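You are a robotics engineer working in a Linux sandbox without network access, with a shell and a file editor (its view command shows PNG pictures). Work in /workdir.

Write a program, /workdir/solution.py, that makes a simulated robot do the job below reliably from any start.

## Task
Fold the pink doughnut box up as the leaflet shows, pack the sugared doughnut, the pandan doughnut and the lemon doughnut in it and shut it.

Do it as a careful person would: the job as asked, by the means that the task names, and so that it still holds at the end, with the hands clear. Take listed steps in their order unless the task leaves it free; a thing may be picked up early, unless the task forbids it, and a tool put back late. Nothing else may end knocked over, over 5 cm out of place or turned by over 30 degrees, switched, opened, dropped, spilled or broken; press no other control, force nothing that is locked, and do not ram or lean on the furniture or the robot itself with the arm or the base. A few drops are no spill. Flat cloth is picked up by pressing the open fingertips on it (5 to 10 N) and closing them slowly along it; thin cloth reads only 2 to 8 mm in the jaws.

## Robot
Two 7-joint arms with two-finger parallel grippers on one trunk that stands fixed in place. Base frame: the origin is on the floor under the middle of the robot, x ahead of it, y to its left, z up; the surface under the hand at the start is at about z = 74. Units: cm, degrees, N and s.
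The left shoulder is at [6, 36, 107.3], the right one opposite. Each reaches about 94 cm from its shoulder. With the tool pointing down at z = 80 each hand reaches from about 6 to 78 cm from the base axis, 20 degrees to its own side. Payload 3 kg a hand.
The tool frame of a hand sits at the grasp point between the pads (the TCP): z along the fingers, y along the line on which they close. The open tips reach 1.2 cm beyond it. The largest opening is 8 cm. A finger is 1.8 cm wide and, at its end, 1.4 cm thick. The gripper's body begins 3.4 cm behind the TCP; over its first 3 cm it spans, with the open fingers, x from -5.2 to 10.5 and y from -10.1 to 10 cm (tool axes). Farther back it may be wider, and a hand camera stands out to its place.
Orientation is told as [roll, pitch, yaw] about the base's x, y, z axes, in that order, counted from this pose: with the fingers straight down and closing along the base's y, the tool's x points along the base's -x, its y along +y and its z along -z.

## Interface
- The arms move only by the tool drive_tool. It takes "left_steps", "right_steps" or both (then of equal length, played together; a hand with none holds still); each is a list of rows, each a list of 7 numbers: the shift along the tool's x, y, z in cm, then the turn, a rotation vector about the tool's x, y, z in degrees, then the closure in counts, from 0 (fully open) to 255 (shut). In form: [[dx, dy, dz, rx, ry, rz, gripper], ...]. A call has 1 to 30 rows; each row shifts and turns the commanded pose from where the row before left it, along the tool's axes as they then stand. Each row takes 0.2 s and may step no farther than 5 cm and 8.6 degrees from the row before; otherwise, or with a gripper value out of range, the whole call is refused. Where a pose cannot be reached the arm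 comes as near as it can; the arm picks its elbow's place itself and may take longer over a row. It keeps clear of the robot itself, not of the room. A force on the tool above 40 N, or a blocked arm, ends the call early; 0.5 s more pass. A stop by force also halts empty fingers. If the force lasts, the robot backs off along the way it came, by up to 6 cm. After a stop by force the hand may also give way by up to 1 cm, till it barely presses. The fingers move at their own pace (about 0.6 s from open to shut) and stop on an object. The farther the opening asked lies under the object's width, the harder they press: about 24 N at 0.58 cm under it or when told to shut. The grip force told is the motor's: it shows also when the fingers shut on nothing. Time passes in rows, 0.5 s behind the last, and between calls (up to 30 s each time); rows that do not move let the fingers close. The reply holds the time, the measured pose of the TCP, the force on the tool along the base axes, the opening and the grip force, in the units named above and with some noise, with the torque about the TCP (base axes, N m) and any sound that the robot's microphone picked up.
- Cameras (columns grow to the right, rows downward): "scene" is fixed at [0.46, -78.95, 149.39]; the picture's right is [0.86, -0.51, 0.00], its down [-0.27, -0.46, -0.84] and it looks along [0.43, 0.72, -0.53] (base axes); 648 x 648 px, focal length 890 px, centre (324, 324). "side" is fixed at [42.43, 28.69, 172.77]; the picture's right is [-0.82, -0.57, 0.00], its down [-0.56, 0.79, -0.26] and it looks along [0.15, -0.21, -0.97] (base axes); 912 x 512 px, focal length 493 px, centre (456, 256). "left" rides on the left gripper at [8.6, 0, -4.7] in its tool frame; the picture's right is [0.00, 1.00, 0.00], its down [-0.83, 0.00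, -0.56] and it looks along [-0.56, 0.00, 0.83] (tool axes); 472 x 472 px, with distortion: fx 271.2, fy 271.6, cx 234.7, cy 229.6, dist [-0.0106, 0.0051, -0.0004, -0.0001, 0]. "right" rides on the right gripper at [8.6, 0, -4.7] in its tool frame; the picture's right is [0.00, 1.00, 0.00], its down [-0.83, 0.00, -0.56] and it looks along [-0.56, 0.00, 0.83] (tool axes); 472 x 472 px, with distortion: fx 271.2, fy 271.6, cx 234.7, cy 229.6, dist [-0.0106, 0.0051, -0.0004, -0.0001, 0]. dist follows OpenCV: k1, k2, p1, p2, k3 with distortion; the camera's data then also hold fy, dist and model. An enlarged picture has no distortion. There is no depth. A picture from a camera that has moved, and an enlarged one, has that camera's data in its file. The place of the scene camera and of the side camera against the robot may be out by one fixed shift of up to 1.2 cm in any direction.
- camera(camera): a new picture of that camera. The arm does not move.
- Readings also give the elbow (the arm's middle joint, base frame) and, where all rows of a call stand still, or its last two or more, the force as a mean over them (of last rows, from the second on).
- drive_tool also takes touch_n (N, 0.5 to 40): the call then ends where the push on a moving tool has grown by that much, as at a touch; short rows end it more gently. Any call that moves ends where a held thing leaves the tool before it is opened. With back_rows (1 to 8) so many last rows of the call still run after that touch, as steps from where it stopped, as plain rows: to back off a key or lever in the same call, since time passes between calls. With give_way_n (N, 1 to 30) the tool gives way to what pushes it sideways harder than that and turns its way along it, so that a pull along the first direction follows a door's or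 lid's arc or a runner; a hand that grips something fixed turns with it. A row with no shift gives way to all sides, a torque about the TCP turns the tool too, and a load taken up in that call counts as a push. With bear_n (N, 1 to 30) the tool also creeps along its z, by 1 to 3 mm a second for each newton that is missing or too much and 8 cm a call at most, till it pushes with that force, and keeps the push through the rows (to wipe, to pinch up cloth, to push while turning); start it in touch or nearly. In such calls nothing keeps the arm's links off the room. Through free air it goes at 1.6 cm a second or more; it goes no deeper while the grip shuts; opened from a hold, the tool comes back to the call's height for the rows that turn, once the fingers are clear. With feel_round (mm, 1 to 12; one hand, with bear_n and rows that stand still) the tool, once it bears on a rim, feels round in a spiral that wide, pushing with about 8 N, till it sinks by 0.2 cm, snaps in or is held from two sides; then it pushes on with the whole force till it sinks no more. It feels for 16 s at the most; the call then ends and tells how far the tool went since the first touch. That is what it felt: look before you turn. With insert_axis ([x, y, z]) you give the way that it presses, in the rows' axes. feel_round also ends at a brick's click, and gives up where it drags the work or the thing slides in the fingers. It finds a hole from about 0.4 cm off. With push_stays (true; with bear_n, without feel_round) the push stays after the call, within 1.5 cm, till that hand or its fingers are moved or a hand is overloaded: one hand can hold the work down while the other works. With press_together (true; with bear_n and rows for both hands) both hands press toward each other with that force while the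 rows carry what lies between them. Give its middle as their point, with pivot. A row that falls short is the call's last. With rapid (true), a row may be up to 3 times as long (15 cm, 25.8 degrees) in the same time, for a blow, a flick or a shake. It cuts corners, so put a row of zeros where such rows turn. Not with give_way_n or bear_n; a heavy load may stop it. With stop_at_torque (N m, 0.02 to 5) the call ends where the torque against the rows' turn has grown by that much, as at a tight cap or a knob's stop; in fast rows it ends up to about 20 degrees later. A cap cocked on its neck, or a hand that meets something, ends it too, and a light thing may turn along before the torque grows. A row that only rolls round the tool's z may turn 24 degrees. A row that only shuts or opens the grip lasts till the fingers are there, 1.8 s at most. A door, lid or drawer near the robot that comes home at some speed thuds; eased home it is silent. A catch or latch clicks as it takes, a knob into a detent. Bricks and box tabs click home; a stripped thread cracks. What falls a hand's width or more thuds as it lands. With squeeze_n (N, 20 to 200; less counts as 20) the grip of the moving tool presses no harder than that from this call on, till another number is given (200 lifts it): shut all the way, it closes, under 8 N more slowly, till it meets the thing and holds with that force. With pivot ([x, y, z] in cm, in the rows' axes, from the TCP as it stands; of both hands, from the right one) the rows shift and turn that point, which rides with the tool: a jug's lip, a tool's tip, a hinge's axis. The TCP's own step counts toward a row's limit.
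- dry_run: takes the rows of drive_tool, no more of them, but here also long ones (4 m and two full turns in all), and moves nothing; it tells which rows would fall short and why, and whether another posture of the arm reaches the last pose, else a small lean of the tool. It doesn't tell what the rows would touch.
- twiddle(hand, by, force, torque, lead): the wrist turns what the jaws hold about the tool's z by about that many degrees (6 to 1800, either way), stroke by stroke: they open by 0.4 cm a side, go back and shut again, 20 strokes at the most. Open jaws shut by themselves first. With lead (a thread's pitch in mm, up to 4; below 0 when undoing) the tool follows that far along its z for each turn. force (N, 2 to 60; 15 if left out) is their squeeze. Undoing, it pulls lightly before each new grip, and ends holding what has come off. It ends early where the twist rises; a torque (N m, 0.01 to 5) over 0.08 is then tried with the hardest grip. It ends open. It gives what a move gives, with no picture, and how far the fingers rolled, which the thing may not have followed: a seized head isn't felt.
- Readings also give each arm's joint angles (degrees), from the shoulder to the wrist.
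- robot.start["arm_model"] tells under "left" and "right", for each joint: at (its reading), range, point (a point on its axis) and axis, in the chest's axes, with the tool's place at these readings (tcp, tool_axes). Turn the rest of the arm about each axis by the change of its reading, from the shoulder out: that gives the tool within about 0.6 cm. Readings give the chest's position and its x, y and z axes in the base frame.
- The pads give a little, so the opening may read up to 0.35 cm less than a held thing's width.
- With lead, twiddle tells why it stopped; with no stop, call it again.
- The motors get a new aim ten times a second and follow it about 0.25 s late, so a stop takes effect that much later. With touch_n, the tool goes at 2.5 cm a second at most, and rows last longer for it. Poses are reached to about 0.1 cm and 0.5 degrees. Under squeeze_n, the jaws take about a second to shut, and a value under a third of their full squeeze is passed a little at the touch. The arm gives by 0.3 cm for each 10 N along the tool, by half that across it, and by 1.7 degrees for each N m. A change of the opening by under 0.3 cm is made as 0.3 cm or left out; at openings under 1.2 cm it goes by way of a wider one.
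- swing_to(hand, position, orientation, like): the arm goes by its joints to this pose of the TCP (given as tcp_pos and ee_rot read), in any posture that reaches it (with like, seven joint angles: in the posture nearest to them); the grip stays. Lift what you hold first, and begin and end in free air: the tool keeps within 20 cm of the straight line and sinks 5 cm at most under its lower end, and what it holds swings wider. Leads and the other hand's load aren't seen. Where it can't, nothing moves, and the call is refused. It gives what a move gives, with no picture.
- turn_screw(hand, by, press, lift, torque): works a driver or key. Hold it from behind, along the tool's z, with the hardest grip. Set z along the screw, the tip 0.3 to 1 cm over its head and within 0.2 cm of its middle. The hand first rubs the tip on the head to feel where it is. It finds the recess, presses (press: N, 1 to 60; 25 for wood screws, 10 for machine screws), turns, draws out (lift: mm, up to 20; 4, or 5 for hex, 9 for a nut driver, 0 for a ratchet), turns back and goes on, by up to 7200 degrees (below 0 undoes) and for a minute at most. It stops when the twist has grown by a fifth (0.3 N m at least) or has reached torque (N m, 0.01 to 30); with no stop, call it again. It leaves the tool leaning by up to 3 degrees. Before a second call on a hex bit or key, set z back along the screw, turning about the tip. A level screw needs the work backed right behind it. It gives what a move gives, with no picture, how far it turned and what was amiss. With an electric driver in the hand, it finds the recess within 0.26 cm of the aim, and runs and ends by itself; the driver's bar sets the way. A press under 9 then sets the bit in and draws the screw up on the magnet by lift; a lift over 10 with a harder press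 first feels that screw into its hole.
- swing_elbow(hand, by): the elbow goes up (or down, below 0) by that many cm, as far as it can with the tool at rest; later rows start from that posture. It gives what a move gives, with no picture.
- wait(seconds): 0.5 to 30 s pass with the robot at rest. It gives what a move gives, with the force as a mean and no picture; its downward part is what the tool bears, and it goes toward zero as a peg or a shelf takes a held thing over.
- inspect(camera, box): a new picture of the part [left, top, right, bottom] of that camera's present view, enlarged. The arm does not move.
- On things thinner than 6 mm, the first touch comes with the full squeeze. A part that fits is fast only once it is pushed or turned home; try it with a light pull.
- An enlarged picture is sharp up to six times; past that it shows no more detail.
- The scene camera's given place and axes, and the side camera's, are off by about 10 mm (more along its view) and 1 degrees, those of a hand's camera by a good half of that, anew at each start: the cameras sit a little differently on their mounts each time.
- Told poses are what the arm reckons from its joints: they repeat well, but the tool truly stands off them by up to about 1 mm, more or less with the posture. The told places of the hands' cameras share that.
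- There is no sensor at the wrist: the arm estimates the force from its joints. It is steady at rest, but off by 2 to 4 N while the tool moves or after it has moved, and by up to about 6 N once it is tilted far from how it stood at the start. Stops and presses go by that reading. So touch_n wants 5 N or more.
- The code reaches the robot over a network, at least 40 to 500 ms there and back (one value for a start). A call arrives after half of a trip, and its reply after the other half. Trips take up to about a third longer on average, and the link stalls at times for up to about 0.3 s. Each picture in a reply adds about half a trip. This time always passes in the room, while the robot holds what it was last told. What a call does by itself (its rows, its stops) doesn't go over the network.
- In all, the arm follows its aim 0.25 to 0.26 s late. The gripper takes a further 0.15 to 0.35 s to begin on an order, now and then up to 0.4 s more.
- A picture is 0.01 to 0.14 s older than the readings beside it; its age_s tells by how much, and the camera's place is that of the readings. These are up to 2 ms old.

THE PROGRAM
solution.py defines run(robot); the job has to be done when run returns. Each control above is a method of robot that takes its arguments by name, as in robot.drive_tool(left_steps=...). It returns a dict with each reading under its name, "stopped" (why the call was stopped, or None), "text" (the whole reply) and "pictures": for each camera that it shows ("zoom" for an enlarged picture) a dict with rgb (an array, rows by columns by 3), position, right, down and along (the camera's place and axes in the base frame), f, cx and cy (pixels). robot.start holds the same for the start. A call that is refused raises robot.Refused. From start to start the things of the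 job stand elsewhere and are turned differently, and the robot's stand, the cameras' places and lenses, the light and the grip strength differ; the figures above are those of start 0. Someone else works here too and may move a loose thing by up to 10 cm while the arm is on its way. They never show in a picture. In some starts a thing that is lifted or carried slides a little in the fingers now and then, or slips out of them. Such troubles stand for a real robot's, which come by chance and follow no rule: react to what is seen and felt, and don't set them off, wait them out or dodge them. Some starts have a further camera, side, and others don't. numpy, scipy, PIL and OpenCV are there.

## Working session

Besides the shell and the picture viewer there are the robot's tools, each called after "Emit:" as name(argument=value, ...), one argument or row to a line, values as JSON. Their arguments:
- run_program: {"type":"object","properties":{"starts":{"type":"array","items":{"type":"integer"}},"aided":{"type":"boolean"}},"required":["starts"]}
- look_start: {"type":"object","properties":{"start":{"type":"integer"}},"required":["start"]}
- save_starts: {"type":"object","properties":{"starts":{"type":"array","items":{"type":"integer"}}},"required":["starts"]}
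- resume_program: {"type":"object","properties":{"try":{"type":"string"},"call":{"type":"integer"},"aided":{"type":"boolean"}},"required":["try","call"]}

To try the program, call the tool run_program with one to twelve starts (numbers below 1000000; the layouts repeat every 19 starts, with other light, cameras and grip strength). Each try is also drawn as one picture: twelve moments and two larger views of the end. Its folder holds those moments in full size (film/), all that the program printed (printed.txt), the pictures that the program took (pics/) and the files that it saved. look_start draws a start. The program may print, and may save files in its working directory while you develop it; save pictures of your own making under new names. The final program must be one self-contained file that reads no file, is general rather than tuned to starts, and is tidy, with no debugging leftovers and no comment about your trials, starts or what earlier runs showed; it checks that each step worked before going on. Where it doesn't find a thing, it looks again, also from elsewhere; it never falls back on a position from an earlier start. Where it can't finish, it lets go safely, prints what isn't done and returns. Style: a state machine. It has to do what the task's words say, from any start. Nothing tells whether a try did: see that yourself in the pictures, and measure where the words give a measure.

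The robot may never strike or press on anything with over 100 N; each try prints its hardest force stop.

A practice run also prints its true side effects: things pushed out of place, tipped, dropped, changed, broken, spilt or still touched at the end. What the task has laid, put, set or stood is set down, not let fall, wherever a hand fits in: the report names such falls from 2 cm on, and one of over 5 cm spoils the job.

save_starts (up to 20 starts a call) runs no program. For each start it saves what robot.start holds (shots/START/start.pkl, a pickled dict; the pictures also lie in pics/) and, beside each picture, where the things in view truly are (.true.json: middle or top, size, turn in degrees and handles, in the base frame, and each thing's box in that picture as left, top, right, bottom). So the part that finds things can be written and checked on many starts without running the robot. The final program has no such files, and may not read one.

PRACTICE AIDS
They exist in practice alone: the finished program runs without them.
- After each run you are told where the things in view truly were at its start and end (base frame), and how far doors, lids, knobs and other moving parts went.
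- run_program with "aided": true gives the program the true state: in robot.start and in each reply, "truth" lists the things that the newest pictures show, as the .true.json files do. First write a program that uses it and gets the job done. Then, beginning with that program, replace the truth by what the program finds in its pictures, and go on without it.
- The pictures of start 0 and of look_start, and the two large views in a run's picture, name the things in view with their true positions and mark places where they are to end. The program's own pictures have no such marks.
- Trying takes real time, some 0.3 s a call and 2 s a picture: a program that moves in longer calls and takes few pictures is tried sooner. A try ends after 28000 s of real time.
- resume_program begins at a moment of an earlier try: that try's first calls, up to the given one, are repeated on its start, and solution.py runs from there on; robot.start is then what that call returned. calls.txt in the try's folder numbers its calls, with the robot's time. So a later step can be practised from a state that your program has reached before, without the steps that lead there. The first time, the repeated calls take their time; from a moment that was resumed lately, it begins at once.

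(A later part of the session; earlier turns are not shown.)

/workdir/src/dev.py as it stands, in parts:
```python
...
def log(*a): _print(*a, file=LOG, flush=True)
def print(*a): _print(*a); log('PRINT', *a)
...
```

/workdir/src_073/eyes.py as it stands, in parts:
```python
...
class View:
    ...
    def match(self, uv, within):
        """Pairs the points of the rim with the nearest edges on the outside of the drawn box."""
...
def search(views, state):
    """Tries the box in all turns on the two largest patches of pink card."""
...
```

```bash
cd /workdir; python3 - <<'E'
import glob,re
for f in sorted(glob.glob('runs/07[1238]*/log.txt')):
    L=open(f).read().split('\n'); out=[]; last=''
    for l in L:
        if re.match(r'\d+ ',l): last=l
        m=re.search(r'stopped in row (\d+) \((\w)\w+ hand\): the force on the tool passed its limit at (\d+)',l)
        if m:
            p=last.split(); mover=re.findall(r'([LR])\(',last)
            out.append(f"{p[2]}:{p[1].split('/')[0][:7]}/{p[1].split('/')[-1][:8]}:{m.group(2)}{'' if m.group(2).upper() in mover else '!'}{m.group(3)}")
    print(f.split('/')[1][:3],f.split('start')[1].split('/')[0],' '.join(out))
E
```

```text
071 10 t666:side_wa/work_wal:l48 t666:side_wa/work_wal:l48 t709:side_wa/work_wal:l50 t709:side_wa/work_wal:l50
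071 11 t147:turn_bl/hold:l40 t147:turn_bl/hold:l40 t150:recover/withdraw:r!52 t164:turn_bl/hold:l40 t164:turn_bl/hold:l40 t166:recover/withdraw:r!40 t180:turn_bl/hold:l40 t180:turn_bl/hold:l40 t182:give_up/withdraw:r!51
071 12 t38:raise_f/walk:l!40
071 13 t30:raise_f/walk:l!40 t667:side_wa/pinch_fr:r47 t667:side_wa/pinch_fr:r47 t677:side_wa/pinch_fr:r45 t677:side_wa/pinch_fr:r45
071 14 t606:side_wa/work_wal:l47 t606:side_wa/work_wal:l47
071 16 t648:side_wa/pinch_fr:r49 t648:side_wa/pinch_fr:r49 t662:side_wa/pinch_fr:r50 t662:side_wa/pinch_fr:r50
071 17 t687:side_wa/pinch_fr:r46 t687:side_wa/pinch_fr:r46 t700:side_wa/pinch_fr:r44 t700:side_wa/pinch_fr:r44
071 2 t536:raise_f/walk:l40
071 22 t38:raise_f/lift_fro:l!40 t622:side_wa/work_wal:l52 t622:side_wa/work_wal:l52 t658:side_wa/work_wal:l50 t658:side_wa/work_wal:l50
071 27 t35:raise_f/walk:l!40 t209:back_wa/fold_bac:l40 t209:back_wa/fold_bac:l40
071 4 t41:raise_f/lift_fro:l!40
071 7 t35:raise_f/lift_fro:l!40
072 1 
072 18 t36:raise_f/lift_fro:l!40 t1086:shut/shut_lid:r!40
072 21 t44:raise_f/lift_fro:l!40 t692:side_wa/work_wal:l40 t894:side_wa/pinch_fr:l47 t894:side_wa/pinch_fr:l47 t907:side_wa/pinch_fr:l52 t907:side_wa/pinch_fr:l52
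072 23 t35:raise_f/lift_fro:l!40
072 26 t38:raise_f/lift_fro:l!40
072 3 t566:side_wa/work_wal:l40
072 30 t819:side_wa/work_wal:l48 t819:side_wa/work_wal:l48
072 31 
072 35 t38:raise_f/lift_fro:l!40 t638:side_wa/work_wal:l40 t759:side_wa/stand_fl:r44 t759:side_wa/stand_fl:r44
072 46 t490:raise_f/walk:l40 t631:raise_f/walk:r40 t717:side_wa/work_wal:r40
073 114 
073 115 
073 116 t44:raise_f/walk:l!40 t53:raise_f/lift_fro:l!40 t93:raise_f/walk:r40 t775:raise_f/walk:r40
073 119 t42:raise_f/walk:l!40
073 120 t42:raise_f/walk:l!40
073 123 t517:raise_f/walk:l40 t647:raise_f/walk:r40
073 124 
073 125 
073 126 t46:raise_f/walk:l!40
073 127 
073 128 
073 129 t56:raise_f/lift_fro:l!40
078 130 t46:raise_f/walk:l!40 t231:back_wa/fold_bac:l44 t231:back_wa/fold_bac:l44
078 131 t54:raise_f/lift_fro:l!40 t611:raise_f/walk:l40 t1347:shut/shut_lid:l51 t1347:shut/shut_lid:l51
078 132 t42:raise_f/lift_fro:l!40 t118:front_w/crease_f:l!40
078 133 t28:raise_f/at_front:r!40 t28:raise_f/at_front:r!40 t63:raise_f/walk:r!40 t109:raise_f/lift_fro:r!40
078 134 t47:raise_f/lift_fro:l!40 t244:back_wa/walk:l40 t723:raise_f/walk:r40
078 135 t833:raise_f/walk:r40 t838:raise_f/walk:r40
078 136 
078 137 t86:front_w/crease_f:l!40
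078 144 t48:raise_f/lift_fro:l!40
078 145 
078 147 
078 148 
```

```bash
cd /workdir; for s in 130 145 131 147; do echo == $s; grep -A1 -E "^[0-9]+ back_wall/(fold_back|press)" runs/078_start$s/log.txt | grep -v feel_edge | sed -E 's/J\([^)]*\)//g; s/^([0-9]+) [a-z_]+\/([a-z_]+\/)?/\1 /; s/\(the readings are.*//' | cut -c1-190 | grep -v "^--" | head -16 | tail -13; done; python3 - <<'E'
import glob,re
for f in sorted(glob.glob('runs/07[1238]*/log.txt')):
    L=[l for l in open(f) if re.match(r'\d+ back_wall/fold_back t',l)]
    print(f.split('/')[1][:3],f.split('start')[1].split('/')[0],' | '.join(' '.join(x for x in re.findall(r'(?:back|lid|tuck)=-?\d+',l)).replace('back=','b').replace('lid=','l').replace('tuck=','t') for l in L[:9]))
E
```

```text
== 130
87 press t198 R(19.8,0.1,1.7)F(-3,-5,16)w8.0 box(0.3,0.1,0.2)y-0 
88 press t199 R(19.8,0.1,1.7)F(-3,-6,18)w8.0 box(0.3,0.1,0.2)y-0 
89 fold_back t202 L(4.3,31.3,3.8)F(-0,-1,-1)w0.0 box(0.3,0.1,0.2)y-0 
90 walk t204 L(4.3,31.3,1.7)F(0,1,1)w0.0 box(0.3,0.1,0.2)y-0 
91 walk t206 L(4.3,31.3,1.2)F(-1,1,3)w0.0 box(0.3,0.1,0.2)y-0 
92 walk t207 L(4.3,31.3,1.3)F(-1,0,1)w0.0 box(0.3,0.1,0.2)y-0 
93 walk t208 L(4.2,30.8,1.3)F(-1,0,0)w0.0 box(0.3,0.1,0.2)y-0 
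94 walk t209 L(4.3,30.5,1.2)F(-0,0,1)w0.0 box(0.3,0.1,0.2)y-0 
95 walk t210 L(4.3,30.3,1.2)F(1,0,0)w0.0 box(0.3,0.1,0.2)y-0 
96 walk t211 L(4.3,30.2,1.2)F(0,1,2)w0.0 box(0.3,0.1,0.2)y-0 
97 walk t212 L(4.2,30.1,1.2)F(1,4,2)w0.0 box(0.3,0.1,0.2)y-0 
98 walk t212 L(4.2,30.0,1.2)F(1,6,2)w0.0 box(0.3,0.1,0.1)y-0 
99 walk t215 L(4.7,30.0,1.7)F(-2,6,-0)w0.0 box(0.3,-0.0,0.1)y1 
== 145
84 fold_back t216 L(4.5,31.1,3.8)F(-1,-1,1)w0.0 box(-0.0,0.1,0.2)y-0 
85 walk t218 L(4.4,31.1,1.7)F(1,-0,1)w0.0 box(-0.0,0.1,0.2)y-0 
86 walk t220 L(4.5,31.1,1.2)F(-0,-2,6)w0.0 box(-0.0,0.1,0.2)y-0 
87 walk t221 L(4.4,31.1,1.3)F(0,-1,0)w0.0 box(-0.0,0.1,0.2)y-0 
88 walk t222 L(4.5,30.6,1.2)F(-0,0,0)w0.0 box(-0.0,0.1,0.2)y-0 
89 walk t224 L(4.5,30.3,1.3)F(-1,1,0)w0.0 box(-0.0,0.1,0.2)y-0 
90 walk t225 L(4.5,30.1,1.2)F(-1,0,0)w0.0 box(-0.0,0.1,0.2)y-0 
91 walk t226 L(4.5,30.1,1.3)F(-1,3,0)w0.0 box(-0.0,0.1,0.2)y-0 
92 walk t226 L(4.4,30.0,1.3)F(-1,5,0)w0.0 box(-0.0,0.1,0.2)y-0 
93 walk t228 L(4.3,29.9,1.3)F(-3,7,-0)w0.0 box(0.1,0.0,0.2)y-0 
94 walk t230 L(4.8,29.9,1.8)F(-3,7,0)w0.0 box(0.1,-0.1,0.2)y1 
95 fold_back t234 L(4.5,27.4,10.5)F(-1,2,-1)w0.0 box(0.1,-0.3,0.2)y1 back=16 lid=13 tuck=4
96 fold_back t240 L(4.5,20.0,16.4)F(-1,5,8)w0.0 box(0.1,-0.3,0.1)y1 back=21 lid=41 tuck=1
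== 131
117 press t276 R(19.8,0.0,1.7)F(-1,-4,18)w8.0 box(0.1,0.2,0.2)y0 
118 press t277 R(19.8,0.0,1.7)F(-1,-5,20)w8.0 box(0.1,0.2,0.2)y0 
119 fold_back t281 L(4.4,31.2,3.7)F(0,-2,-1)w0.0 box(0.1,0.2,0.2)y0 
120 walk t283 L(4.5,31.1,1.6)F(1,1,0)w0.0 box(0.1,0.2,0.2)y0 
121 walk t285 L(4.5,31.2,1.3)F(-1,-1,5)w0.0 box(0.1,0.2,0.2)y0 
122 walk t287 L(4.5,31.2,1.4)F(2,-0,-1)w0.0 box(0.1,0.2,0.2)y0 
123 walk t288 L(4.5,30.7,1.3)F(1,0,-0)w0.0 box(0.1,0.2,0.2)y0 
124 walk t290 L(4.5,30.3,1.3)F(0,-0,-1)w0.0 box(0.1,0.2,0.2)y0 
125 walk t291 L(4.5,30.2,1.3)F(1,-0,1)w0.0 box(0.1,0.2,0.2)y0 
126 walk t292 L(4.5,30.1,1.3)F(1,2,1)w0.0 box(0.2,0.1,0.2)y0 
127 walk t293 L(4.4,30.1,1.3)F(1,4,1)w0.0 box(0.1,0.0,0.2)y0 
128 walk t294 L(4.4,30.0,1.4)F(-2,6,1)w0.0 box(0.1,0.0,0.2)y0 
129 walk t297 L(4.8,29.9,1.7)F(-3,9,1)w0.0 box(0.2,-0.0,0.2)y0 
== 147
82 press t176 R(19.7,0.1,1.8)F(-1,-6,15)w8.0 box(0.2,0.1,0.2)y1 
83 press t177 R(19.7,0.1,1.8)F(-2,-8,18)w8.0 box(0.2,0.1,0.2)y1 
84 fold_back t180 L(4.4,31.3,3.7)F(1,-1,0)w0.0 box(0.2,0.1,0.2)y1 
85 walk t182 L(4.4,31.3,1.7)F(0,-1,0)w0.0 box(0.2,0.1,0.2)y1 
86 walk t184 L(4.4,31.3,1.2)F(-1,-2,7)w0.0 box(0.2,0.1,0.2)y1 
87 walk t185 L(4.3,31.3,1.4)F(1,-1,1)w0.0 box(0.2,0.1,0.2)y1 
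88 walk t186 L(4.4,30.9,1.3)F(1,-0,1)w0.0 box(0.2,0.1,0.2)y1 
89 walk t187 L(4.4,30.5,1.3)F(1,-0,1)w0.0 box(0.2,0.1,0.2)y1 
90 walk t188 L(4.4,30.3,1.2)F(1,0,1)w0.0 box(0.2,0.1,0.2)y1 
91 walk t189 L(4.4,30.2,1.3)F(1,-0,1)w0.0 box(0.2,0.1,0.2)y1 
92 walk t190 L(4.4,30.1,1.3)F(2,2,1)w0.0 box(0.2,0.1,0.2)y1 
93 walk t190 L(4.3,30.1,1.3)F(-0,4,0)w0.0 box(0.2,0.1,0.2)y1 
94 walk t191 L(4.2,30.0,1.3)F(-1,6,1)w0.0 box(0.2,-0.0,0.2)y1 
071 10  | b15 l13 t4 | b65 | b137 l4 | b142 | b146 |  | b86 t1 | 
071 11 
071 12  | b15 l14 t5 | b66 | b138 l3 | b142 | b146 |  | b87 t1 | 
071 13  | b16 l13 t4 | b64 | b138 l6 | b142 | b146 |  | b88 t1 | 
071 14  | b15 l14 t5 | b67 l9 t3 | b137 l1 | b141 | b145 |  | b86 | 
071 16  | b15 l14 t5 | b51 l33 | b139 l16 | b143 l14 | b147 l9 |  | b90 l15 t0 | 
071 17  | b15 l14 t5 | b62 l18 | b138 l7 | b142 | b146 |  | b88 t1 | 
071 2  | b15 l13 t4 | b64 | b138 l5 | b142 | b146 |  | b87 t1 | 
071 22  | b15 l14 t5 | b53 l28 | b137 l14 | b142 | b145 l12 |  | b88 l14 t0 | 
071 27  | b15 l13 t4 | b48 l37 | b79 l100 t-1 |  |  | b56 l139 t-11 | b64 t-24 | 
071 4 
071 7  | b15 l14 t5 | b48 l37 | b138 l17 | b142 | b145 l11 |  | b89 l16 t0 | 
072 1 
072 18  | b15 l13 t4 | b41 t2 | b83 l17 | b142 l8 | b146 |  | b88 | 
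072 21  | b15 l13 t4 | b32 l27 | b73 l29 | b141 l14 | b145 l11 |  | b88 t0 | 
072 23  | b15 l14 t5 | b26 l33 | b75 l28 t2 | b142 l15 | b146 l10 |  | b89 l14 t0 | 
072 26  | b16 l13 t4 | b35 l17 t11 | b78 l21 t2 | b140 l10 | b143 |  | b85 | 
072 3  | b15 l13 t4 | b26 l31 | b74 l29 t2 | b141 l16 | b144 l12 |  | b88 l14 | 
072 30  | b16 l13 t4 | b45 l10 | b87 t2 | b142 l4 | b146 |  | b87 | 
072 31  | b15 l14 t5 | b35 l23 t3 | b76 l26 | b142 l13 | b146 l10 |  | b88 l12 t0 | 
072 35  | b15 l14 t5 | b34 l23 | b76 l27 t3 | b142 l15 | b145 l11 |  | b88 l14 t0 | 
072 46  | b15 l13 t4 | b23 l36 | b72 l31 | b142 l14 | b146 l10 |  | b88 l14 t0 | 
073 114  | b15 l14 t5 | b24 l35 | b72 l31 t2 | b142 l15 | b145 l10 |  | b88 l14 t0 | 
073 115  | b16 l13 t4 | b27 l31 | b77 l25 | b142 l14 | b145 l12 |  | b88 t0 | 
073 116  | b15 l14 t5 | b30 l28 | b74 t2 | b142 l14 | b145 l11 |  | b88 l13 | 
073 119  | b16 l13 t4 | b29 l27 t8 | b75 t2 | b141 l15 | b144 l13 |  | b87 | 
073 120  | b15 l14 t4 | b39 l18 | b82 t2 | b142 l9 | b146 |  | b88 | 
073 123  | b15 l13 t5 | b47 l6 | b88 t2 | b140 l1 | b144 |  | b85 | 
073 124  | b15 l13 t5 | b37 l20 | b79 l22 t2 | b141 l12 | b145 |  | b88 | 
073 125  | b15 l14 t5 | b41 | b83 l17 t2 | b142 l8 | b146 |  | b88 | 
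073 126  | b16 l12 t4 | b37 l21 | b76 l26 | b142 l12 | b146 l10 |  | b88 t0 | 
073 127  | b15 l14 t5 | b24 l35 | b73 l30 t3 | b141 l14 | b144 l12 |  | b87 t1 | 
073 128 
073 129  | b15 l14 t4 | b36 l22 | b77 l26 | b142 l12 | b146 l9 |  | b89 t1 | 
078 130  | b15 l14 t5 | b32 l27 | b73 l30 | b61 l117 t-8 |  |  | l68 | b66 l139 t-26
078 131  | b15 l14 t5 | b35 l23 | b77 l25 t3 | b142 l12 | b146 l10 |  | b88 t1 | 
078 132  | b16 l13 t4 | b36 l22 | b78 l24 t2 | b143 l12 | b147 l9 |  | b89 | 
078 133 
078 134  | b15 l14 t5 | b34 l23 | b75 l27 t2 | b142 l13 | b146 l10 |  | b88 | t0
078 135  | b16 l13 t4 | b44 l10 | b86 t2 | b142 l5 | b146 |  | b87 | 
078 136  | b15 l14 t5 | b36 l21 | b78 l24 t2 | b143 l11 | b147 l9 |  | b89 | 
078 137  | b14 l14 t5 | b34 l24 t3 | b73 l30 | b142 l16 | b146 l10 |  | b89 l15 | 
078 144  | b16 l13 t4 | b24 l35 | b74 l28 | b141 l14 | b144 |  | b87 t1 | 
078 145  | b16 l13 t4 | b21 l41 t1 | b67 l38 | b62 l140 t-21 |  |  | b37 l88 t-10 | 
078 147  | b15 l13 t4 | b42 | b84 l16 t2 | b142 l8 | b146 |  | b87 | 
078 148  | b16 l13 t4 | b40 l17 | b82 l19 | b142 l9 | b146 |  | b88 t1 | 
```

```bash
cd /workdir; cat src/eyes.py; grep -n -A6 "^BLANKS" src/aided.py; cat src/exp.py | head -40
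```

```text
# ---------------------------------------------------------------- the box's panels
TABLE, HALF = 74., .125    # the table's height and half the card's thickness


def panels():
    """name: (parent, a point on the hinge, the hinge's axis, outline), all in the flat blank."""
    def strip(x0, x1, y0, y1):
        return [(x0, y0), (x1, y0), (x1, y1), (x0, y1)]
    ear = [(10.5, 11.95), (13.3, 11.75), (15.75, 10.35), (15.75, 6.4), (15.35, 6), (10.5, 6)]
    wing = [(9.7, 22.45), (15.3, 20.45), (15.3, 17.05), (13.3, 14.4), (12.3, 13.4), (10.7, 12.55), (9.7, 12.4)]
    tuck = [(9.27, 23.11), (9.27, 26.6), (8.57, 28.3), (6.87, 29)]
    found = {'base': (None, (0, 0), (1, 0), strip(-10.82, 10.82, -5.65, 5.65)),
             'front': ('base', (0, -5.65), (-1, 0), strip(-10.5, 10.5, -5.65, -12.15)),
             'back': ('base', (0, 5.65), (1, 0), strip(-10.5, 10.5, 5.65, 12.16)),
             'lid': ('back', (0, 12.16), (1, 0), strip(-9.7, 9.7, 12.16, 23.11)),
             'tuck': ('lid', (0, 23.11), (1, 0), tuck + [(-x, y) for x, y in tuck[::-1]])}
    for hand, k in SIDE.items():
        for name, parent, outline in (('front ear', 'front', [(x, -y) for x, y in ear]), ('back ear', 'back', ear),
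                                      ('wing', 'lid', wing), ('outer', 'base', strip(10.82, 17.34, -5.8, 5.8)),
                                      ('top', hand + ' outer', strip(17.34, 18, -5.4, 5.4)),
                                      ('inner', hand + ' top', [(18, -5.4), (24.4, -5.1), (24.4, 5.1), (18, 5.4)])):
            found[f'{hand} {name}'] = parent, (k * outline[0][0], 0), (0, -k), [(k * x, y) for x, y in outline]
    return found


PANELS = panels()
OWNER = np.array([i for i, panel in enumerate(PANELS.values()) for _ in panel[3]])
CORNERS = np.array([(x, y, HALF) for panel in PANELS.values() for x, y in panel[3]])
OUTLINES = {name: np.flatnonzero(OWNER == i) for i, name in enumerate(PANELS)}
NEXT = np.concatenate([np.roll(outline, -1) for outline in OUTLINES.values()])


def shape(state):
    """The corners of all panels and their normals in the base frame. A state holds x, y, yaw and the panels' angles."""
    placed = {None: (cv2.Rodrigues(UP * np.radians(state['yaw']))[0], np.array([state['x'], state['y'], TABLE]))}
    for name, (parent, point, axis, _) in PANELS.items():
        R, origin = placed[parent]
        turn = R @ cv2.Rodrigues(np.radians(state[name]) * np.array([*axis, 0.]))[0]
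        placed[name] = turn, origin + (R - turn) @ [*point, HALF]
    R, origin = (np.array([placed[name][i] for name in PANELS])[OWNER] for i in (0, 1))
    return np.einsum('nij,nj->ni', R, CORNERS) + origin, R[:, :, 2]


# ---------------------------------------------------------------- pictures
def blurred(image, sigma):
    return cv2.GaussianBlur(image.astype(np.float32), (0, 0), sigma)


def sample(image, uv):
    """The picture's values at these places, and 0 outside it."""
    rows = uv.astype(np.float32).reshape(len(uv), -1, 2)
    return cv2.remap(image, rows, None, cv2.INTER_LINEAR).reshape(uv.shape[:-1] + image.shape[2:])


class View:
    """A picture from a hand's camera, sorted by colour. Colours are taken against the table's own green."""

    def __init__(self, hand, picture):
        self.hand, self.error = hand, np.zeros(6)
        self.place, self.axes = np.array(picture['position']), np.array([picture[k] for k in ('right', 'down', 'along')])
        self.K = np.array([[picture['f'], 0, picture['cx']], [0, picture.get('fy', picture['f']), picture['cy']], [0, 0, 1]])
        self.rgb = blurred(cv2.undistort(picture['rgb'], self.K, np.array(picture.get('dist', np.zeros(5)))), .7) + 4
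        red, green, blue = np.log(self.rgb).transpose(2, 0, 1)
        red, blue, light = red - green, blue - green, self.rgb.max(2) / np.percentile(self.rgb.max(2), 70)
        greenest = (light > .4) & (red < np.percentile(red[light > .4], 30))
        self.red, self.blue = red - np.median(red[greenest]), blue - np.median(blue[greenest])
        self.table = ((np.hypot(self.red, self.blue) < .075) & (light > .25)).astype(np.float32)
        self.pink = ((abs(self.red - .56) < .34) & (self.blue > .03 + .06 * self.red) & (light > .15)).astype(np.float32)
        self.worth = cv2.resize(1.25 * self.pink - .75 * self.table - .25, None, None, .5, .5, cv2.INTER_AREA)
        closed = cv2.morphologyEx(self.red, cv2.MORPH_CLOSE, np.ones((7, 7)))
        self.cut = blurred(np.clip(closed - self.red - .04, 0, .2) * cv2.morphologyEx(self.pink, cv2.MORPH_CLOSE, np.ones((7, 7))), 1)
        self.rim, self.outward = self.find_rim()

    def find_rim(self):
        """The points where pink card borders on the table, and the directions out of the card there."""
        border = self.pink - cv2.erode(self.pink, np.array([[0, 1, 0], [1, 1, 1], [0, 1, 0]], np.uint8))
        points = np.argwhere(border)[::2, ::-1].astype(float)
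        if not len(points):
            return points, points
        outward = -sample(np.dstack(np.gradient(blurred(self.pink, 1.5))[::-1]), points)
        outward /= np.linalg.norm(outward, axis=1, keepdims=True) + 1e-6
        across = points[:, None] + np.arange(-2, 4.1, .5)[:, None] * outward[:, None]
        excess = sample(self.rgb[..., 1] * np.expm1(self.red), across)
        good = (sample(self.pink, across[:, 0]) > .9) & (sample(self.table, across[:, -1]) > .9)
        inside = np.clip(excess[good] / excess[good, :4].mean(1, keepdims=True), 0, 1).sum(1) / 2 - 2.25
        return points[good] + inside[:, None] * outward[good], outward[good]

    def camera(self):
        """Its place and axes, corrected for the way it sits on its mount."""
        return self.place + self.error[:3] @ self.axes, cv2.Rodrigues(np.radians(self.error[3:]))[0] @ self.axes

    def project(self, points):
        place, axes = self.camera()
        seen = (points - place) @ axes.T @ self.K.T
        return seen[..., :2] / np.maximum(seen[..., 2:], 1)

    def ground(self, uv, z=TABLE):
        place, axes = self.camera()
        rays = np.c_[uv, np.ones(len(uv))] @ np.linalg.inv(self.K).T @ axes
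        return place + rays * (z - place[2]) / np.minimum(rays[:, 2:], -.05)

    def outline(self, corners, normals):
        """Where the corners of those faces show that are turned to the camera."""
        facing = np.sign(np.sum(normals * (self.place - corners), axis=1, keepdims=True))
        return self.project(corners + HALF * facing * normals)

    def cover(self, uv, shrink=1):
        mask, fixed = np.zeros([n // shrink for n in self.pink.shape], np.uint8), (16 * ((uv + .5) / shrink - .5)).astype(np.int32)
        for outline in OUTLINES.values():
            cv2.fillPoly(mask, [fixed[outline]], 1, shift=4)
        return mask

    def match(self, uv, within):
        """Pairs the points of the rim with the nearest edges on the outside of the drawn box."""
        along = uv[NEXT] - uv
        length = np.linalg.norm(along, axis=1) + 1e-6
        part = np.clip(np.sum((self.rim[:, None] - uv) * along, axis=2) / length ** 2, 0, 1)
        foot = uv + part[..., None] * along
        covered = sample(self.cover(uv), foot + 2.5 * self.outward[:, None])
        gap = np.linalg.norm(self.rim[:, None] - foot, axis=2)
        gap[(covered > 0) | (abs(self.outward @ along.T) > .5 * length) | (length < 3)] = np.inf
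        near = gap.min(1) < within
        return self.rim[near], gap.argmin(1)[near]


# ---------------------------------------------------------------- fitting the panels to pictures
PLACE = ('x', 'y', 'yaw')


def overlap(views, state):
    """Pink inside the drawn box counts for a state, table inside it against."""
    solid = shape(state)
    return sum(cv2.mean(v.worth * v.cover(v.outline(*solid), 2))[0] * v.worth.size for v in views)


def climb(views, state, step):
    """Shifts and turns the box in ever smaller steps for as long as it overlaps better."""
    best = overlap(views, state)
    while step > .3:
        tries = [{**state, key: state[key] + k * step * size} for key, size in zip(PLACE, (1, 1, 4)) for k in (-1, 1)]
        scores = [overlap(views, s) for s in tries]
        if max(scores) > best:
            best, state = max(scores), tries[np.argmax(scores)]
        else:
            step /= 2
    return best, state


def search(views, state):
    """Tries the box in all turns on the two largest patches of pink card."""
    view = max(views, key=lambda v: len(v.rim))
    count, patches, _, middles = cv2.connectedComponentsWithStats(view.pink.astype(np.uint8))
    rims = np.bincount(sample(patches.astype(np.float32), np.round(view.rim - 2 * view.outward)).astype(int), minlength=count)
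    starts = []
    for patch in np.argsort(-rims[1:])[:2] + 1:
        for yaw in range(-180, 180, 20):
            middle = shape({**state, 'x': 0, 'y': 0, 'yaw': yaw})[0].mean(0)
            x, y, _ = view.ground(middles[patch][None], middle[2])[0] - middle
            starts.append({**state, 'x': x, 'y': y, 'yaw': yaw})
    starts.sort(key=lambda s: -overlap(views, s))
    return max((climb(views, s, 4) for s in [state] + starts[:10]), key=lambda tried: tried[0])[1]


def scan(views, state, panel):
    """The panel's angle that best explains the pink areas and the sharp cut edges in the pictures."""
    edges, parts = OUTLINES[panel][:-1], np.linspace(.05, .95, 10)[:, None, None]

    def score(angle):
        trial = {**state, panel: angle}
        solid = shape(trial)
        length = np.linalg.norm(solid[0][NEXT[edges]] - solid[0][edges], axis=1)
        points = solid[0][edges] + parts * (solid[0][NEXT[edges]] - solid[0][edges])
        sharp = sum(sample(v.cut, v.project(points)).mean(0) @ length for v in views)
        return overlap(views, trial) + 40 * sharp - .15 * abs(angle - state[panel])
    return max(np.arange({'lid': -63, 'front': 0, 'back': 0}.get(panel, -12), 112, 3.), key=score)


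def refine(views, state, slack, errors, reach=12):
    """Least squares between rims and edges. slack tells how far each value of the state is free to go;
    errors are those of the cameras, which are adjusted too where slack names their hand."""
    keys, hands = [k for k in slack if k in state], [h for h in SIDE if h in slack]
    scale = np.r_[[slack[k] for k in keys], np.repeat([slack[h] for h in hands], 6)]
    first, x = np.array([state[k] for k in keys]), np.zeros(len(scale))

    def outlines(x):
        state.update(zip(keys, first + (x * scale)[:len(keys)]))
        errors.update(zip(hands, (x * scale)[len(keys):].reshape(-1, 6)))
        solid = shape(state)
        for view in views:
            view.error = errors[view.hand]
        return [view.outline(*solid) for view in views]

    def misses(x):
        found = []
        for uv, (points, edges) in zip(outlines(x), pairs):
            (u, v), (du, dv) = (points - uv[edges]).T, (uv[NEXT[edges]] - uv[edges]).T
            found.append((u * dv - v * du) / np.hypot(du, dv))
        return np.concatenate(found)
    for within in np.r_[np.geomspace(reach, 2.5, 6), 2.5]:
        pairs = [view.match(uv, within) for view, uv in zip(views, outlines(x))]
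        miss = misses(x)
        slope = np.array([(misses(x + 1e-3 * step) - miss) / 1e-3 for step in np.eye(len(x))])
        weighted = slope / (1 + (3 * miss / within) ** 2) / 2
        x = x - np.linalg.solve(weighted @ slope.T + np.eye(len(x)), weighted @ miss + x)
    return sum(len(view.match(uv, 1.5)[0]) for view, uv in zip(views, outlines(x))) / sum(len(view.rim) for view in views)


# ---------------------------------------------------------------- doughnuts and free table
DOUGHNUTS = ('sugared', 'pandan', 'lemon')
Ring = namedtuple('Ring', 'p pale')


def level_grid(x, y, z):
    return np.stack(np.broadcast_arrays(x[:, None], y, z), -1)


def find_rings(view):
    """Doughnuts show as dark holes in evenly lit rings of dough. They lie on the board, on the table or in the box."""
    grid, near = level_grid(np.arange(15, 90, .12), np.arange(-60, 60, .12), TABLE + 2.6), np.arange(-14, 15) * .12
    hole = np.interp(np.hypot(near[:, None], near), [.5, 1.3], [0, 1]).astype(np.float32)
    fit = np.pad(cv2.matchTemplate(np.log(sample(view.rgb[..., 0], view.project(grid)) + 4), hole, cv2.TM_CCOEFF_NORMED), 14)
    peaks = (fit > .77) & (fit == cv2.dilate(fit, np.ones((31, 31))))
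    circle, rings = np.array([[cos(a), sin(a), 0] for a in range(0, 360, 15)]), []
    for p in grid[peaks][np.argsort(-fit[peaks])]:
        middle, dough = view.project(p[None]), view.project(p + 1.7 * circle)
        red, blue = (np.median(sample(colour, dough)) for colour in (view.red, view.blue))
        dim, lit = np.percentile(np.log(sample(view.rgb[..., 0], dough) + 4), [12, 88])
        deep = dim - np.log(sample(view.rgb[..., 0], middle)[0] + 4) > .34
        steep = unit(view.place - p)[2] > cos(57)
        if deep and steep and red > .15 and blue < .02 and red + blue > .3 * (lit - dim) - .18:
            around = view.project(p + 3.6 * circle - UP)
            under = .25 if sample(view.pink, around).mean() > .4 else 0 if sample(view.table, around).mean() > .7 else 1.2
            rings.append(Ring(view.ground(middle, TABLE + under + 1.7)[0] - .6 * UP, blue > -.17))
    return rings


def free_depth(views, state, doughnuts):
    """How far ahead the table is free in the strip where the box is worked on."""
    x = np.arange(50, 95, .5)
    grid = level_grid(x, np.arange(5, 48, .5), TABLE)
    free = sum(sample(v.table + cv2.dilate(v.cover(v.outline(*shape(state))), np.ones((15, 15))), v.project(grid)) for v in views) > .5
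    free |= np.min([np.linalg.norm(grid - p, axis=2) for p in doughnuts], axis=0) < 11
    taken = cv2.morphologyEx(np.uint8(~free), cv2.MORPH_OPEN, np.ones((7, 7))).any(1)
    return x[np.argmax(taken)] if taken.any() else x[-1]


class Eyes:
    """What the hands' cameras know of the box and the doughnuts."""

    def __init__(self, robot, H):
        self.robot, self.H, self.errors = robot, H, {hand: np.zeros(6) for hand in SIDE}
        self.box, self.angles, self.far, self.doughnuts = None, dict.fromkeys(PANELS, 0.), None, {}
        self.loose = set()    # the panels that neither lie on the table nor are held by others

    def view(self, hand):
        view = View(hand, self.robot.camera(camera=hand)['pictures'][hand])
        view.error = self.errors[hand]
        return view

    def views(self):
        """Pictures of the box from the hands that are high enough to see it whole."""
        views = [self.view(hand) for hand in SIDE if self.H.pose(hand).p[2] > TABLE + 20]
        return [view for view in views if len(view.rim) > 20]

    def state(self):
        box = self.box or Frame([0, 0, TABLE], 0)
        return {**self.angles, 'x': box.o[0], 'y': box.o[1], 'yaw': box.yaw}

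    def accept(self, state):
        self.box = Frame([state['x'], state['y'], TABLE], wrap(state['yaw']))
        self.angles.update({name: state[name] for name in PANELS})

    def expect(self, **angles):
        self.angles.update(angles)
        self.loose.update(angles)

    def lock(self, **angles):
        self.angles.update(angles)
        self.loose.difference_update(angles)

    def find_blank(self, views):
        """Finds the flat blank anywhere in these pictures and, by its known shape, how the cameras sit."""
        if not views:
            return False
        state, errors = search(views, self.state()), {}
        found = refine(views, state, {'x': 3, 'y': 3, 'yaw': 10, 'left': .6, 'right': .6}, errors) > .75
        if found:
            self.errors = errors
            self.accept(state)
        return found

    def fit(self, views, state, unknown, reach):
        for panel in 2 * unknown:
            state[panel] = scan(views, state, panel)
        slack = {'x': 2, 'y': 2, 'yaw': 8, **dict.fromkeys(sorted(self.loose), 4)}
        return refine(views, state, slack, self.errors, reach), state

    def guesses(self, views, unknown):
        """Fits that give up ever more of what was expected."""
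        loose = [name for name in PANELS if name in self.loose]
        yield self.fit(views, self.state(), unknown, 6)
        yield self.fit(views, climb(views, self.state(), 2)[1], unknown, 10)
        yield self.fit(views, self.state(), loose, 6)
        found = search(views, self.state())
        yield self.fit(views, dict(found), unknown, 10)
        yield self.fit(views, found, loose, 10)

    def look(self, *unknown):
        """Finds the box again, and the angles of these panels."""
        self.loose.update(unknown)
        views, best, found = self.views(), .5, None
        for quality, state in self.guesses(views, unknown) if views else ():
            if quality > best + .03:
                best, found = quality, state
            if best > .8:
                break
        if not found:
            raise Trouble('the box is not to be seen as it should be')
        self.accept(found)

    def find_doughnuts(self):
        """Finds all three in one picture: the sugared one is pale, the glazed ones follow it along the board."""
        rings = find_rings(self.view('right'))
        pale, glazed = [r.p for r in rings if r.pale][:1], [r.p for r in rings if not r.pale][:2]
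        if len(pale + glazed) < 3:
            return False
        self.doughnuts = dict(zip(DOUGHNUTS, pale + sorted(glazed, key=lambda p: np.linalg.norm(p - pale[0]))))
        return True

    def find_doughnut(self, name, hand):
        """Finds it again: it is the nearest one of its kind that is not in another one's place."""
        others = [p for other, p in self.doughnuts.items() if other != name]
        places = [ring.p for ring in find_rings(self.view(hand)) if ring.pale == (name == DOUGHNUTS[0])
                  and min(np.linalg.norm(ring.p - p) for p in others) > 2.5]
        if places:
            self.doughnuts[name] = min(places, key=lambda p: np.linalg.norm(p - self.doughnuts[name]))
        return bool(places)

    def packed(self, name):
        return all(abs(self.box.local(self.doughnuts[name])) < [9, 4.5, 3])
6:BLANKS = [(52.3,26.1,-143),(45.2,28.8,-116),(40,4.5,-85),(46.8,15.1,-56),(41.5,20.3,-73),(43.1,25.9,-90),(51.3,22.4,-108),(53.9,27.4,-67),(47.8,19.6,-115),(59.2,24.7,-126),(54.4,26,-108),(55.9,30.4,-14),(43.5,17.6,-135),(43.2,23.1,-99),(47.8,14,-30),(48.1,13.5,-71),(44.9,26.6,-117),(44.7,18.7,-126),(50.6,24.2,-56)]
7-NAMES = ['front', 'back', 'lid', 'tuck'] + [h + ' ' + p for h in SIDE for p in ('front ear', 'back ear', 'outer', 'top', 'inner', 'wing')]
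8-class Eyes:
9-    def __init__(s, robot, H):
10-        s.robot, s.H, s.box, s.angles, s.loose = robot, H, None, {n: 0. for n in NAMES}, ()
11-    def views(s):
12-        return [s.robot.camera(camera=h) for h in SIDE if s.H.pose(h).p[2] > TABLE + 9]

def show(tag):
    A = true_angles(); H = JOB[0].H
    log('      ', tag, ' '.join(f'{k}={A.get(n, -99):.1f}' for k, n in (('b', 'back'), ('f', 'front'), ('o', 'left outer'), ('t', 'left top'), ('i', 'left inner'), ('bE', 'left back ear'), ('fE', 'left front ear'), ('lid', 'lid'))),
        f"z={JOB[0].box.local(H.pose('left').p)[2]:.2f} w={H.width('left'):.2f} Fz={H.force('left')[2]:.0f} heard={H.heard} R={H.force('right') @ JOB[0].box.R} yaw={wrap(true_box().yaw - JOB[0].box.yaw):.1f}")
def frame_from(measured, unit_pose):
    Q = measured.R @ unit_pose.R.T; yaw = np.degrees(np.arctan2(Q[1, 0] - Q[0, 1], Q[0, 0] + Q[1, 1]))
    o = measured.p - about(UP, yaw) @ unit_pose.p; return Frame([o[0], o[1], TABLE], yaw)
def START(job):
    H, eyes = job.H, job.eyes
    eyes.box = frame_from(H.pose('left'), astride(End(Frame([0, 0, 0], 0), 'left'), 10.4, 4)); E = End(job.box, 'left')
    H.closure['left'] = 255
    H.wait(.5); show('start')
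    leave_back(H, E); show('left back')
    H.go('right', E.pose([-17, -9, 20], 180, 35), front_grip(E, True, -9.5, 10, 7), front_grip(E, True, -7.5, 6, 7)); show('over')
    pinch_front(H, E, True); show('pinched')
    work_wall(H, E, ((10.4, 4, .9), (10.4, 3.8, 1.6))); show('eased')
    for z in (3.6, 3.4, 3.2, 3, 2.85):
        work_wall(H, E, ((10.4, z, 1.6),)); show(f'{z}')
        if H.heard: break
    H.wait(5); show('wait')
    work_wall(H, E, ((10.4, 4.5, 3),)); show('off')
    return None,
```

```bash
cd /workdir; f(){ awk -v p="$2" '$0 ~ p {f=1} f{print; n++} n>='$3'{exit}' runs/078_start$1/log.txt | sed -E 's/J\([^)]*\)//g; s/^([0-9]+) [a-z_]+\/([a-z_]+\/)?/\1 /; s/\(the readings are.*//; s/; the commanded pose.*//; s/ box\([^)]*\)y-?[01]\??//' | cut -c1-170; }; echo == 135; f 135 "tuck/fold_tuck" 32; echo == 147; f 147 "^[0-9]+ pack/" 48
```

```text
== 135
366 fold_tuck t1063 L(-4.2,7.4,30.4)F(1,-2,-1)w7.0 
367 fold_tuck t1068 L(-4.2,6.9,22.2)F(0,-1,2)w0.3 
368 fold_tuck t1069  
369 fold_tuck t1076 L(-4.2,12.7,12.7)F(2,3,3)w0.3 lid=-71 tuck=127
370 fold_tuck t1097  
371 fold_tuck t1099 L(-4.2,10.9,18.4)F(1,1,-1)w0.3 lid=-45 tuck=77
372 fold_tuck t1101 L(-4.1,10.9,18.4)F(2,0,-2)w5.0 lid=-42
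373 fold_tuck t1104 L(-20.0,-2.1,32.0)F(1,-1,-0)w5.0 
374 post t1106 L(-20.9,-6.6,35.0)F(1,-1,-1)w8.0 
375 let_go t1108 R(10.3,-3.1,5.4)F(0,3,-1)w3.5 
376 let_go t1110 R(10.4,-6.9,11.7)F(-1,0,1)w3.5 
377 post t1114 R(21.1,-5.4,35.0)F(-0,1,1)w8.0 
   look [ 0.1  -0.21] -0.4 [0.9] tuck=-12/76 lid=-41/-42 
PRINT tuck: the tuck flap is not creased or the lid is not wide open
380 withdraw t1117 L(-20.9,-6.5,34.9)F(3,-1,-0)w8.0 
381 withdraw t1119 R(21.2,-5.5,35.0)F(1,-1,2)w8.0 
   look [ 0.09 -0.19] -0.4 [0.89] tuck=-12/76 lid=-41/-42 
384 approach t1124 R(10.4,-10.0,24.2)F(-1,0,2)w4.5 
385 approach t1126 R(10.6,-6.1,10.2)F(-2,2,1)w4.5 
   look [ 0.12 -0.2 ] -1.0 [0.85] tuck=-12/76 
387 pinch_side t1130 R(10.6,-3.1,5.5)F(-2,2,1)w0.9 
388 pinch_side t1132 R(10.6,-3.1,5.5)F(0,2,8)w0.9 
   look [-0.01 -0.26] -0.6 [0.82] tuck=-12/76 
390 fold_tuck t1136 L(-7.4,17.7,24.7)F(2,-3,2)w7.0 
   ! 390 left hand out of reach, approached as far as the arm can: row 8 (row 8: the arm is stretched; short by 3.7 cm and 6.0 degrees)
PRINT tuck: a pose is out of reach
391 withdraw t1137 L(-7.4,17.7,24.7)F(2,-3,2)w7.0 
392 withdraw t1138 L(-7.4,17.6,24.8)F(2,-3,2)w7.0 
   ! 392 left hand out of reach, approached as far as the arm can: row 1 (row 1: the arm is stretched; short by 2.0 cm and 0.0 degrees)
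393 withdraw t1140 R(10.5,-3.1,5.5)F(-1,3,1)w3.5 
394 withdraw t1142 R(10.7,-7.1,12.1)F(-4,1,-0)w3.5 
395 withdraw t1145 L(-20.8,-6.9,34.9)F(3,-2,-2)w8.0 
== 147
313 hover t842 R(52.2,-13.6,28.0)F(-1,2,-1)w7.5 
   doughnut sugared True [52.12 -8.99  2.3 ] [0.03 0.03 0.  ]
315 take t844 R(52.1,-9.0,14.3)F(-2,-1,1)w7.5 
   doughnut sugared True [52.12 -9.04  2.3 ] [-0.03  0.03  0.  ]
317 take t845 R(52.1,-9.2,8.4)F(-2,0,0)w7.5 
   doughnut sugared True [52.   -9.16  2.3 ] [-0.14  0.15  0.  ]
319 take t847 R(51.9,-9.2,3.1)F(-1,0,1)w7.5 
320 grip_doughnut t848 R(52.0,-9.3,3.1)F(-0,1,-0)w5.7 
321 grip_doughnut t849 R(52.0,-9.3,3.1)F(-0,1,0)w5.2 
322 grip_doughnut t850  
323 take t852 R(52.0,-9.3,7.3)F(-1,-1,-2)w5.2 
324 put t854 R(23.0,-4.1,7.4)F(-1,-0,-1)w5.2 
325 holds_doughnut t856  
326 holds_doughnut t857  
   look [ 0.04 -0.24] -0.8 [0.91] 
328 put t860 R(0.0,-4.2,11.3)F(1,-0,-2)w5.2 
329 holds_doughnut t861  
330 holds_doughnut t862  
331 holds_doughnut t863  
PRINT pack sugared: the sugared doughnut has slipped out of the fingers
332 withdraw t863 R(0.1,-4.1,11.3)F(1,-1,-1)w5.2 
333 withdraw t865 R(-0.0,-5.1,19.3)F(-1,0,-1)w5.2 
334 withdraw t866 L(-20.8,-6.7,35.0)F(-1,-0,2)w8.0 
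335 withdraw t869 R(21.2,-5.4,34.9)F(-1,-1,-3)w8.0 
   ! 335 heard: thud
   look [ 0.04 -0.13] -0.2 [0.96] tuck=74/76 lid=-41/-42 
338 hover t872 R(52.0,-13.7,28.1)F(-1,0,-1)w7.5 
   doughnut sugared False [52.02 -9.29  2.3 ] [-11.44 -45.75   0.9 ]
   doughnut sugared False [52.02 -9.29  2.3 ] [-11.44 -45.75   0.9 ]
341 hover t876 R(8.2,-5.9,27.7)F(-1,-1,-1)w7.5 
   doughnut sugared False [52.02 -9.29  2.3 ] [-11.44 -45.75   0.9 ]
   doughnut sugared False [52.02 -9.29  2.3 ] [-11.44 -45.75   0.9 ]
344 hover t878 R(22.2,-7.5,28.0)F(-3,0,-2)w7.5 
   doughnut sugared False [52.02 -9.29  2.3 ] [-11.44 -45.75   0.9 ]
   doughnut sugared False [52.02 -9.29  2.3 ] [-11.44 -45.75   0.9 ]
347 hover t881 R(64.1,-13.5,28.0)F(-1,-0,-2)w7.5 
   doughnut sugared False [52.02 -9.29  2.3 ] [-11.44 -45.75   0.9 ]
   doughnut sugared False [52.02 -9.29  2.3 ] [-11.44 -45.75   0.9 ]
350 hover t883 R(63.9,-7.0,28.0)F(-2,-1,-1)w7.5 
   doughnut sugared False [52.02 -9.29  2.3 ] [-11.44 -45.75   0.9 ]
   doughnut sugared False [52.02 -9.29  2.3 ] [-11.44 -45.75   0.9 ]
353 hover t888 R(5.7,-14.5,28.0)F(-1,1,-1)w7.5 
   doughnut sugared False [52.02 -9.29  2.3 ] [-11.44 -45.75   0.9 ]
   doughnut sugared False [52.02 -9.29  2.3 ] [-11.44 -45.75   0.9 ]
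PRINT pack sugared: the sugared doughnut is nowhere to be seen
356 withdraw t889 L(-20.9,-6.4,35.0)F(-1,0,0)w8.0 
357 withdraw t893 R(21.1,-5.7,34.8)F(-1,1,0)w8.0 
358 settle* t895 R(21.0,-5.8,34.8)F(1,-1,-1)w8.0 
```

```bash
cd /workdir; ls runs/078_start147; ls runs/078_start147/pics | tail -32 | tr '\n' ' '; sed -n 318,336p runs/078_start147/calls.txt | cut -c1-260;  f(){ awk -v p="$2" '$0 ~ p {f=1} f{print; n++} n>='$3'{exit}' runs/078_start$1/log.txt | sed -E 's/J\([^)]*\)//g; s/^([0-9]+) [a-z_]+\/([a-z_]+\/)?/\1 /; s/\(the readings are.*//; s/; the commanded pose.*//; s/ box\([^)]*\)y-?[01]\??//' | cut -c1-150; }; echo == 131;  grep -B14 -A12 "PRINT pack" runs/078_start131/log.txt | sed -E 's/J\([^)]*\)//g; s/^([0-9]+) [a-z_]+\/([a-z_]+\/)?/\1 /; s/\(the readings are.*//; s/; the commanded pose.*//; s/ box\([^)]*\)y-?[01]\??//' | cut -c1-150;  f 131 "^[0-9]+ shut/shut_lid" 36
```

```text
calls.txt
film
film.png
log.txt
pics
printed.txt
shots.pkl
solution.py
395_right.json 395_right.png 396_left.json 396_left.png 400_left.json 400_left.png 401_right.json 401_right.png 403_right.json 403_right.png 404_left.json 404_left.png 406_right.json 406_right.png 407_left.json 407_left.png 409_right.json 409_right.png 410_left.json 410_left.png 413_right.json 413_right.png 414_left.json 414_left.png 417_right.json 417_right.png 418_left.json 418_left.png 421_right.json 421_right.png 422_left.json 422_left.png 318 845.4 s camera
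319 847.0 s drive_tool
320 847.9 s drive_tool
321 849.3 s drive_tool
322 850.4 s wait
323 851.5 s drive_tool
324 854.5 s drive_tool
325 855.5 s wait
326 856.6 s wait
327 856.6 s camera
328 859.5 s drive_tool
329 860.6 s wait
330 861.6 s wait
331 862.7 s wait
332 863.4 s drive_tool
333 864.8 s drive_tool
334 866.1 s drive_tool
335 869.2 s drive_tool
336 869.2 s camera
== 131
437 grip_doughnut t1161 R(33.9,-13.2,3.1)F(-1,0,0)w5.8 
438 grip_doughnut t1163 R(33.9,-13.2,3.1)F(-1,-0,0)w5.3 
439 grip_doughnut t1164  
440 grip_doughnut t1166 R(33.9,-13.2,3.1)F(-1,0,0)w5.8 
441 grip_doughnut t1167 R(33.9,-13.2,3.2)F(-1,-0,1)w5.0 
442 grip_doughnut t1168  
443 grip_doughnut t1170 R(33.9,-13.2,3.2)F(-1,0,0)w5.8 
444 grip_doughnut t1172 R(34.0,-13.3,3.0)F(-0,0,0)w5.2 
445 grip_doughnut t1174  
446 take t1175 R(34.0,-13.2,7.3)F(-1,-0,-0)w5.1 
447 put t1177 R(23.1,-4.1,7.5)F(1,-1,1)w5.1 
448 holds_doughnut t1178  
449 holds_doughnut t1180  
450 holds_doughnut t1181  
PRINT pack sugared: the sugared doughnut has slipped out of the fingers
451 withdraw t1182 R(23.2,-4.0,7.5)F(0,-1,-0)w5.1 
452 withdraw t1184 R(23.1,-5.2,15.4)F(0,0,1)w5.1 
453 withdraw t1186 L(-21.2,-5.2,35.0)F(-1,2,-0)w8.0 
454 withdraw t1189 R(20.7,-6.9,35.0)F(1,-1,0)w8.0 
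   look [-0.04 -0.12] 0.2 [0.97] tuck=75/76 lid=-42/-43 
457 hover t1193 R(33.6,-16.0,28.0)F(-2,0,1)w7.5 
   doughnut sugared True [ 33.76 -13.26   2.3 ] [0.16 0.18 0.  ]
459 take t1195 R(33.9,-13.2,14.3)F(-0,1,-1)w7.5 
   doughnut sugared True [ 33.76 -13.21   2.3 ] [0.2  0.18 0.  ]
461 take t1197 R(33.9,-13.2,8.3)F(-1,-1,1)w7.5 
   doughnut sugared True [ 33.75 -13.45   2.3 ] [-0.03  0.18  0.  ]
463 take t1200 R(33.9,-13.4,3.1)F(1,0,0)w7.5 
546 shut_lid t1331 L(3.2,16.5,19.1)F(-2,1,-1)w5.0 
547 shut_lid t1338 L(3.1,3.0,17.5)F(1,0,4)w5.0 lid=15 tuck=95
548 shut_lid t1345 L(3.0,-2.8,10.5)F(-4,7,13)w5.3 lid=58 tuck=105
549 shut_lid t1347 L(3.0,-2.9,11.1)F(0,0,1)w4.9 lid=60 tuck=97
   ! 549 stopped in row 8 (left hand): the force on the tool passed its limit at 51 N 
PRINT shut: stopped in row 8 (left hand): the force on the tool passed its limit at 51 N 
550 withdraw t1348 L(3.0,-2.9,11.1)F(-1,-1,1)w4.9 
551 withdraw t1350 L(2.9,-3.1,19.0)F(-1,-1,0)w4.9 lid=29 tuck=76
552 withdraw t1351 R(12.0,0.1,7.2)F(1,-0,0)w8.0 
553 withdraw t1352 R(16.9,0.1,13.5)F(-0,-1,1)w8.0 
554 withdraw t1355 L(-21.2,-5.1,35.0)F(-1,0,-1)w8.0 
555 withdraw t1358 R(20.6,-6.9,35.0)F(-1,0,0)w8.0 
   look [ 0.04 -0.06] -0.0 [0.97] tuck=71/76 lid=31/29 
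558 post t1361 R(20.6,-7.1,35.0)F(-0,0,2)w8.0 
   look [ 0.04 -0.1 ] -0.0 [0.98] tuck=73/76 lid=31/29 
561 approach t1364 R(11.9,-0.0,23.6)F(-0,-2,0)w8.0 
562 approach t1366 R(11.8,-0.0,10.6)F(-0,-1,1)w8.0 
   look [ 0.05 -0.12] 0.0 [0.96] 
564 press t1368 R(11.8,-0.1,8.5)F(-1,-1,1)w8.0 
565 press t1370 R(11.8,-0.0,7.5)F(-0,-3,8)w8.0 
566 press t1371 R(11.7,-0.0,7.5)F(-0,-4,15)w8.0 
567 press t1372 R(11.8,0.0,7.4)F(1,-5,17)w8.0 
568 press t1373 R(11.8,0.0,7.4)F(1,-4,22)w8.0 
   look [ 0.06 -0.09] -0.1 [0.98] 
570 shut_lid t1376 L(3.1,-0.6,15.6)F(-1,-1,2)w5.0 tuck=86
571 shut_lid t1381 L(3.0,-3.0,9.7)F(-2,3,3)w5.1 lid=66 tuck=105
572 shut_lid t1384 L(3.0,-4.2,8.1)F(-1,3,4)w5.0 lid=91 tuck=88
573 shut_lid t1415  
574 shut_lid t1416 L(3.1,-4.3,9.4)F(-3,0,-0)w5.0 
575 shut_lid t1418 L(3.0,-4.4,21.9)F(-1,1,-1)w5.0 
576 post t1421 L(-21.2,-4.9,35.0)F(-1,-0,-1)w8.0 
577 let_go t1422 R(11.8,0.0,7.3)F(2,-2,19)w8.0 
578 let_go t1423 R(16.4,-0.1,12.3)F(-1,-1,0)w8.0 
579 post t1426 R(20.7,-7.1,35.1)F(-1,0,-0)w8.0 
580 shut t1447  
   look [-0.04 -0.05] 0.2 [0.96] lid=95/91 
```

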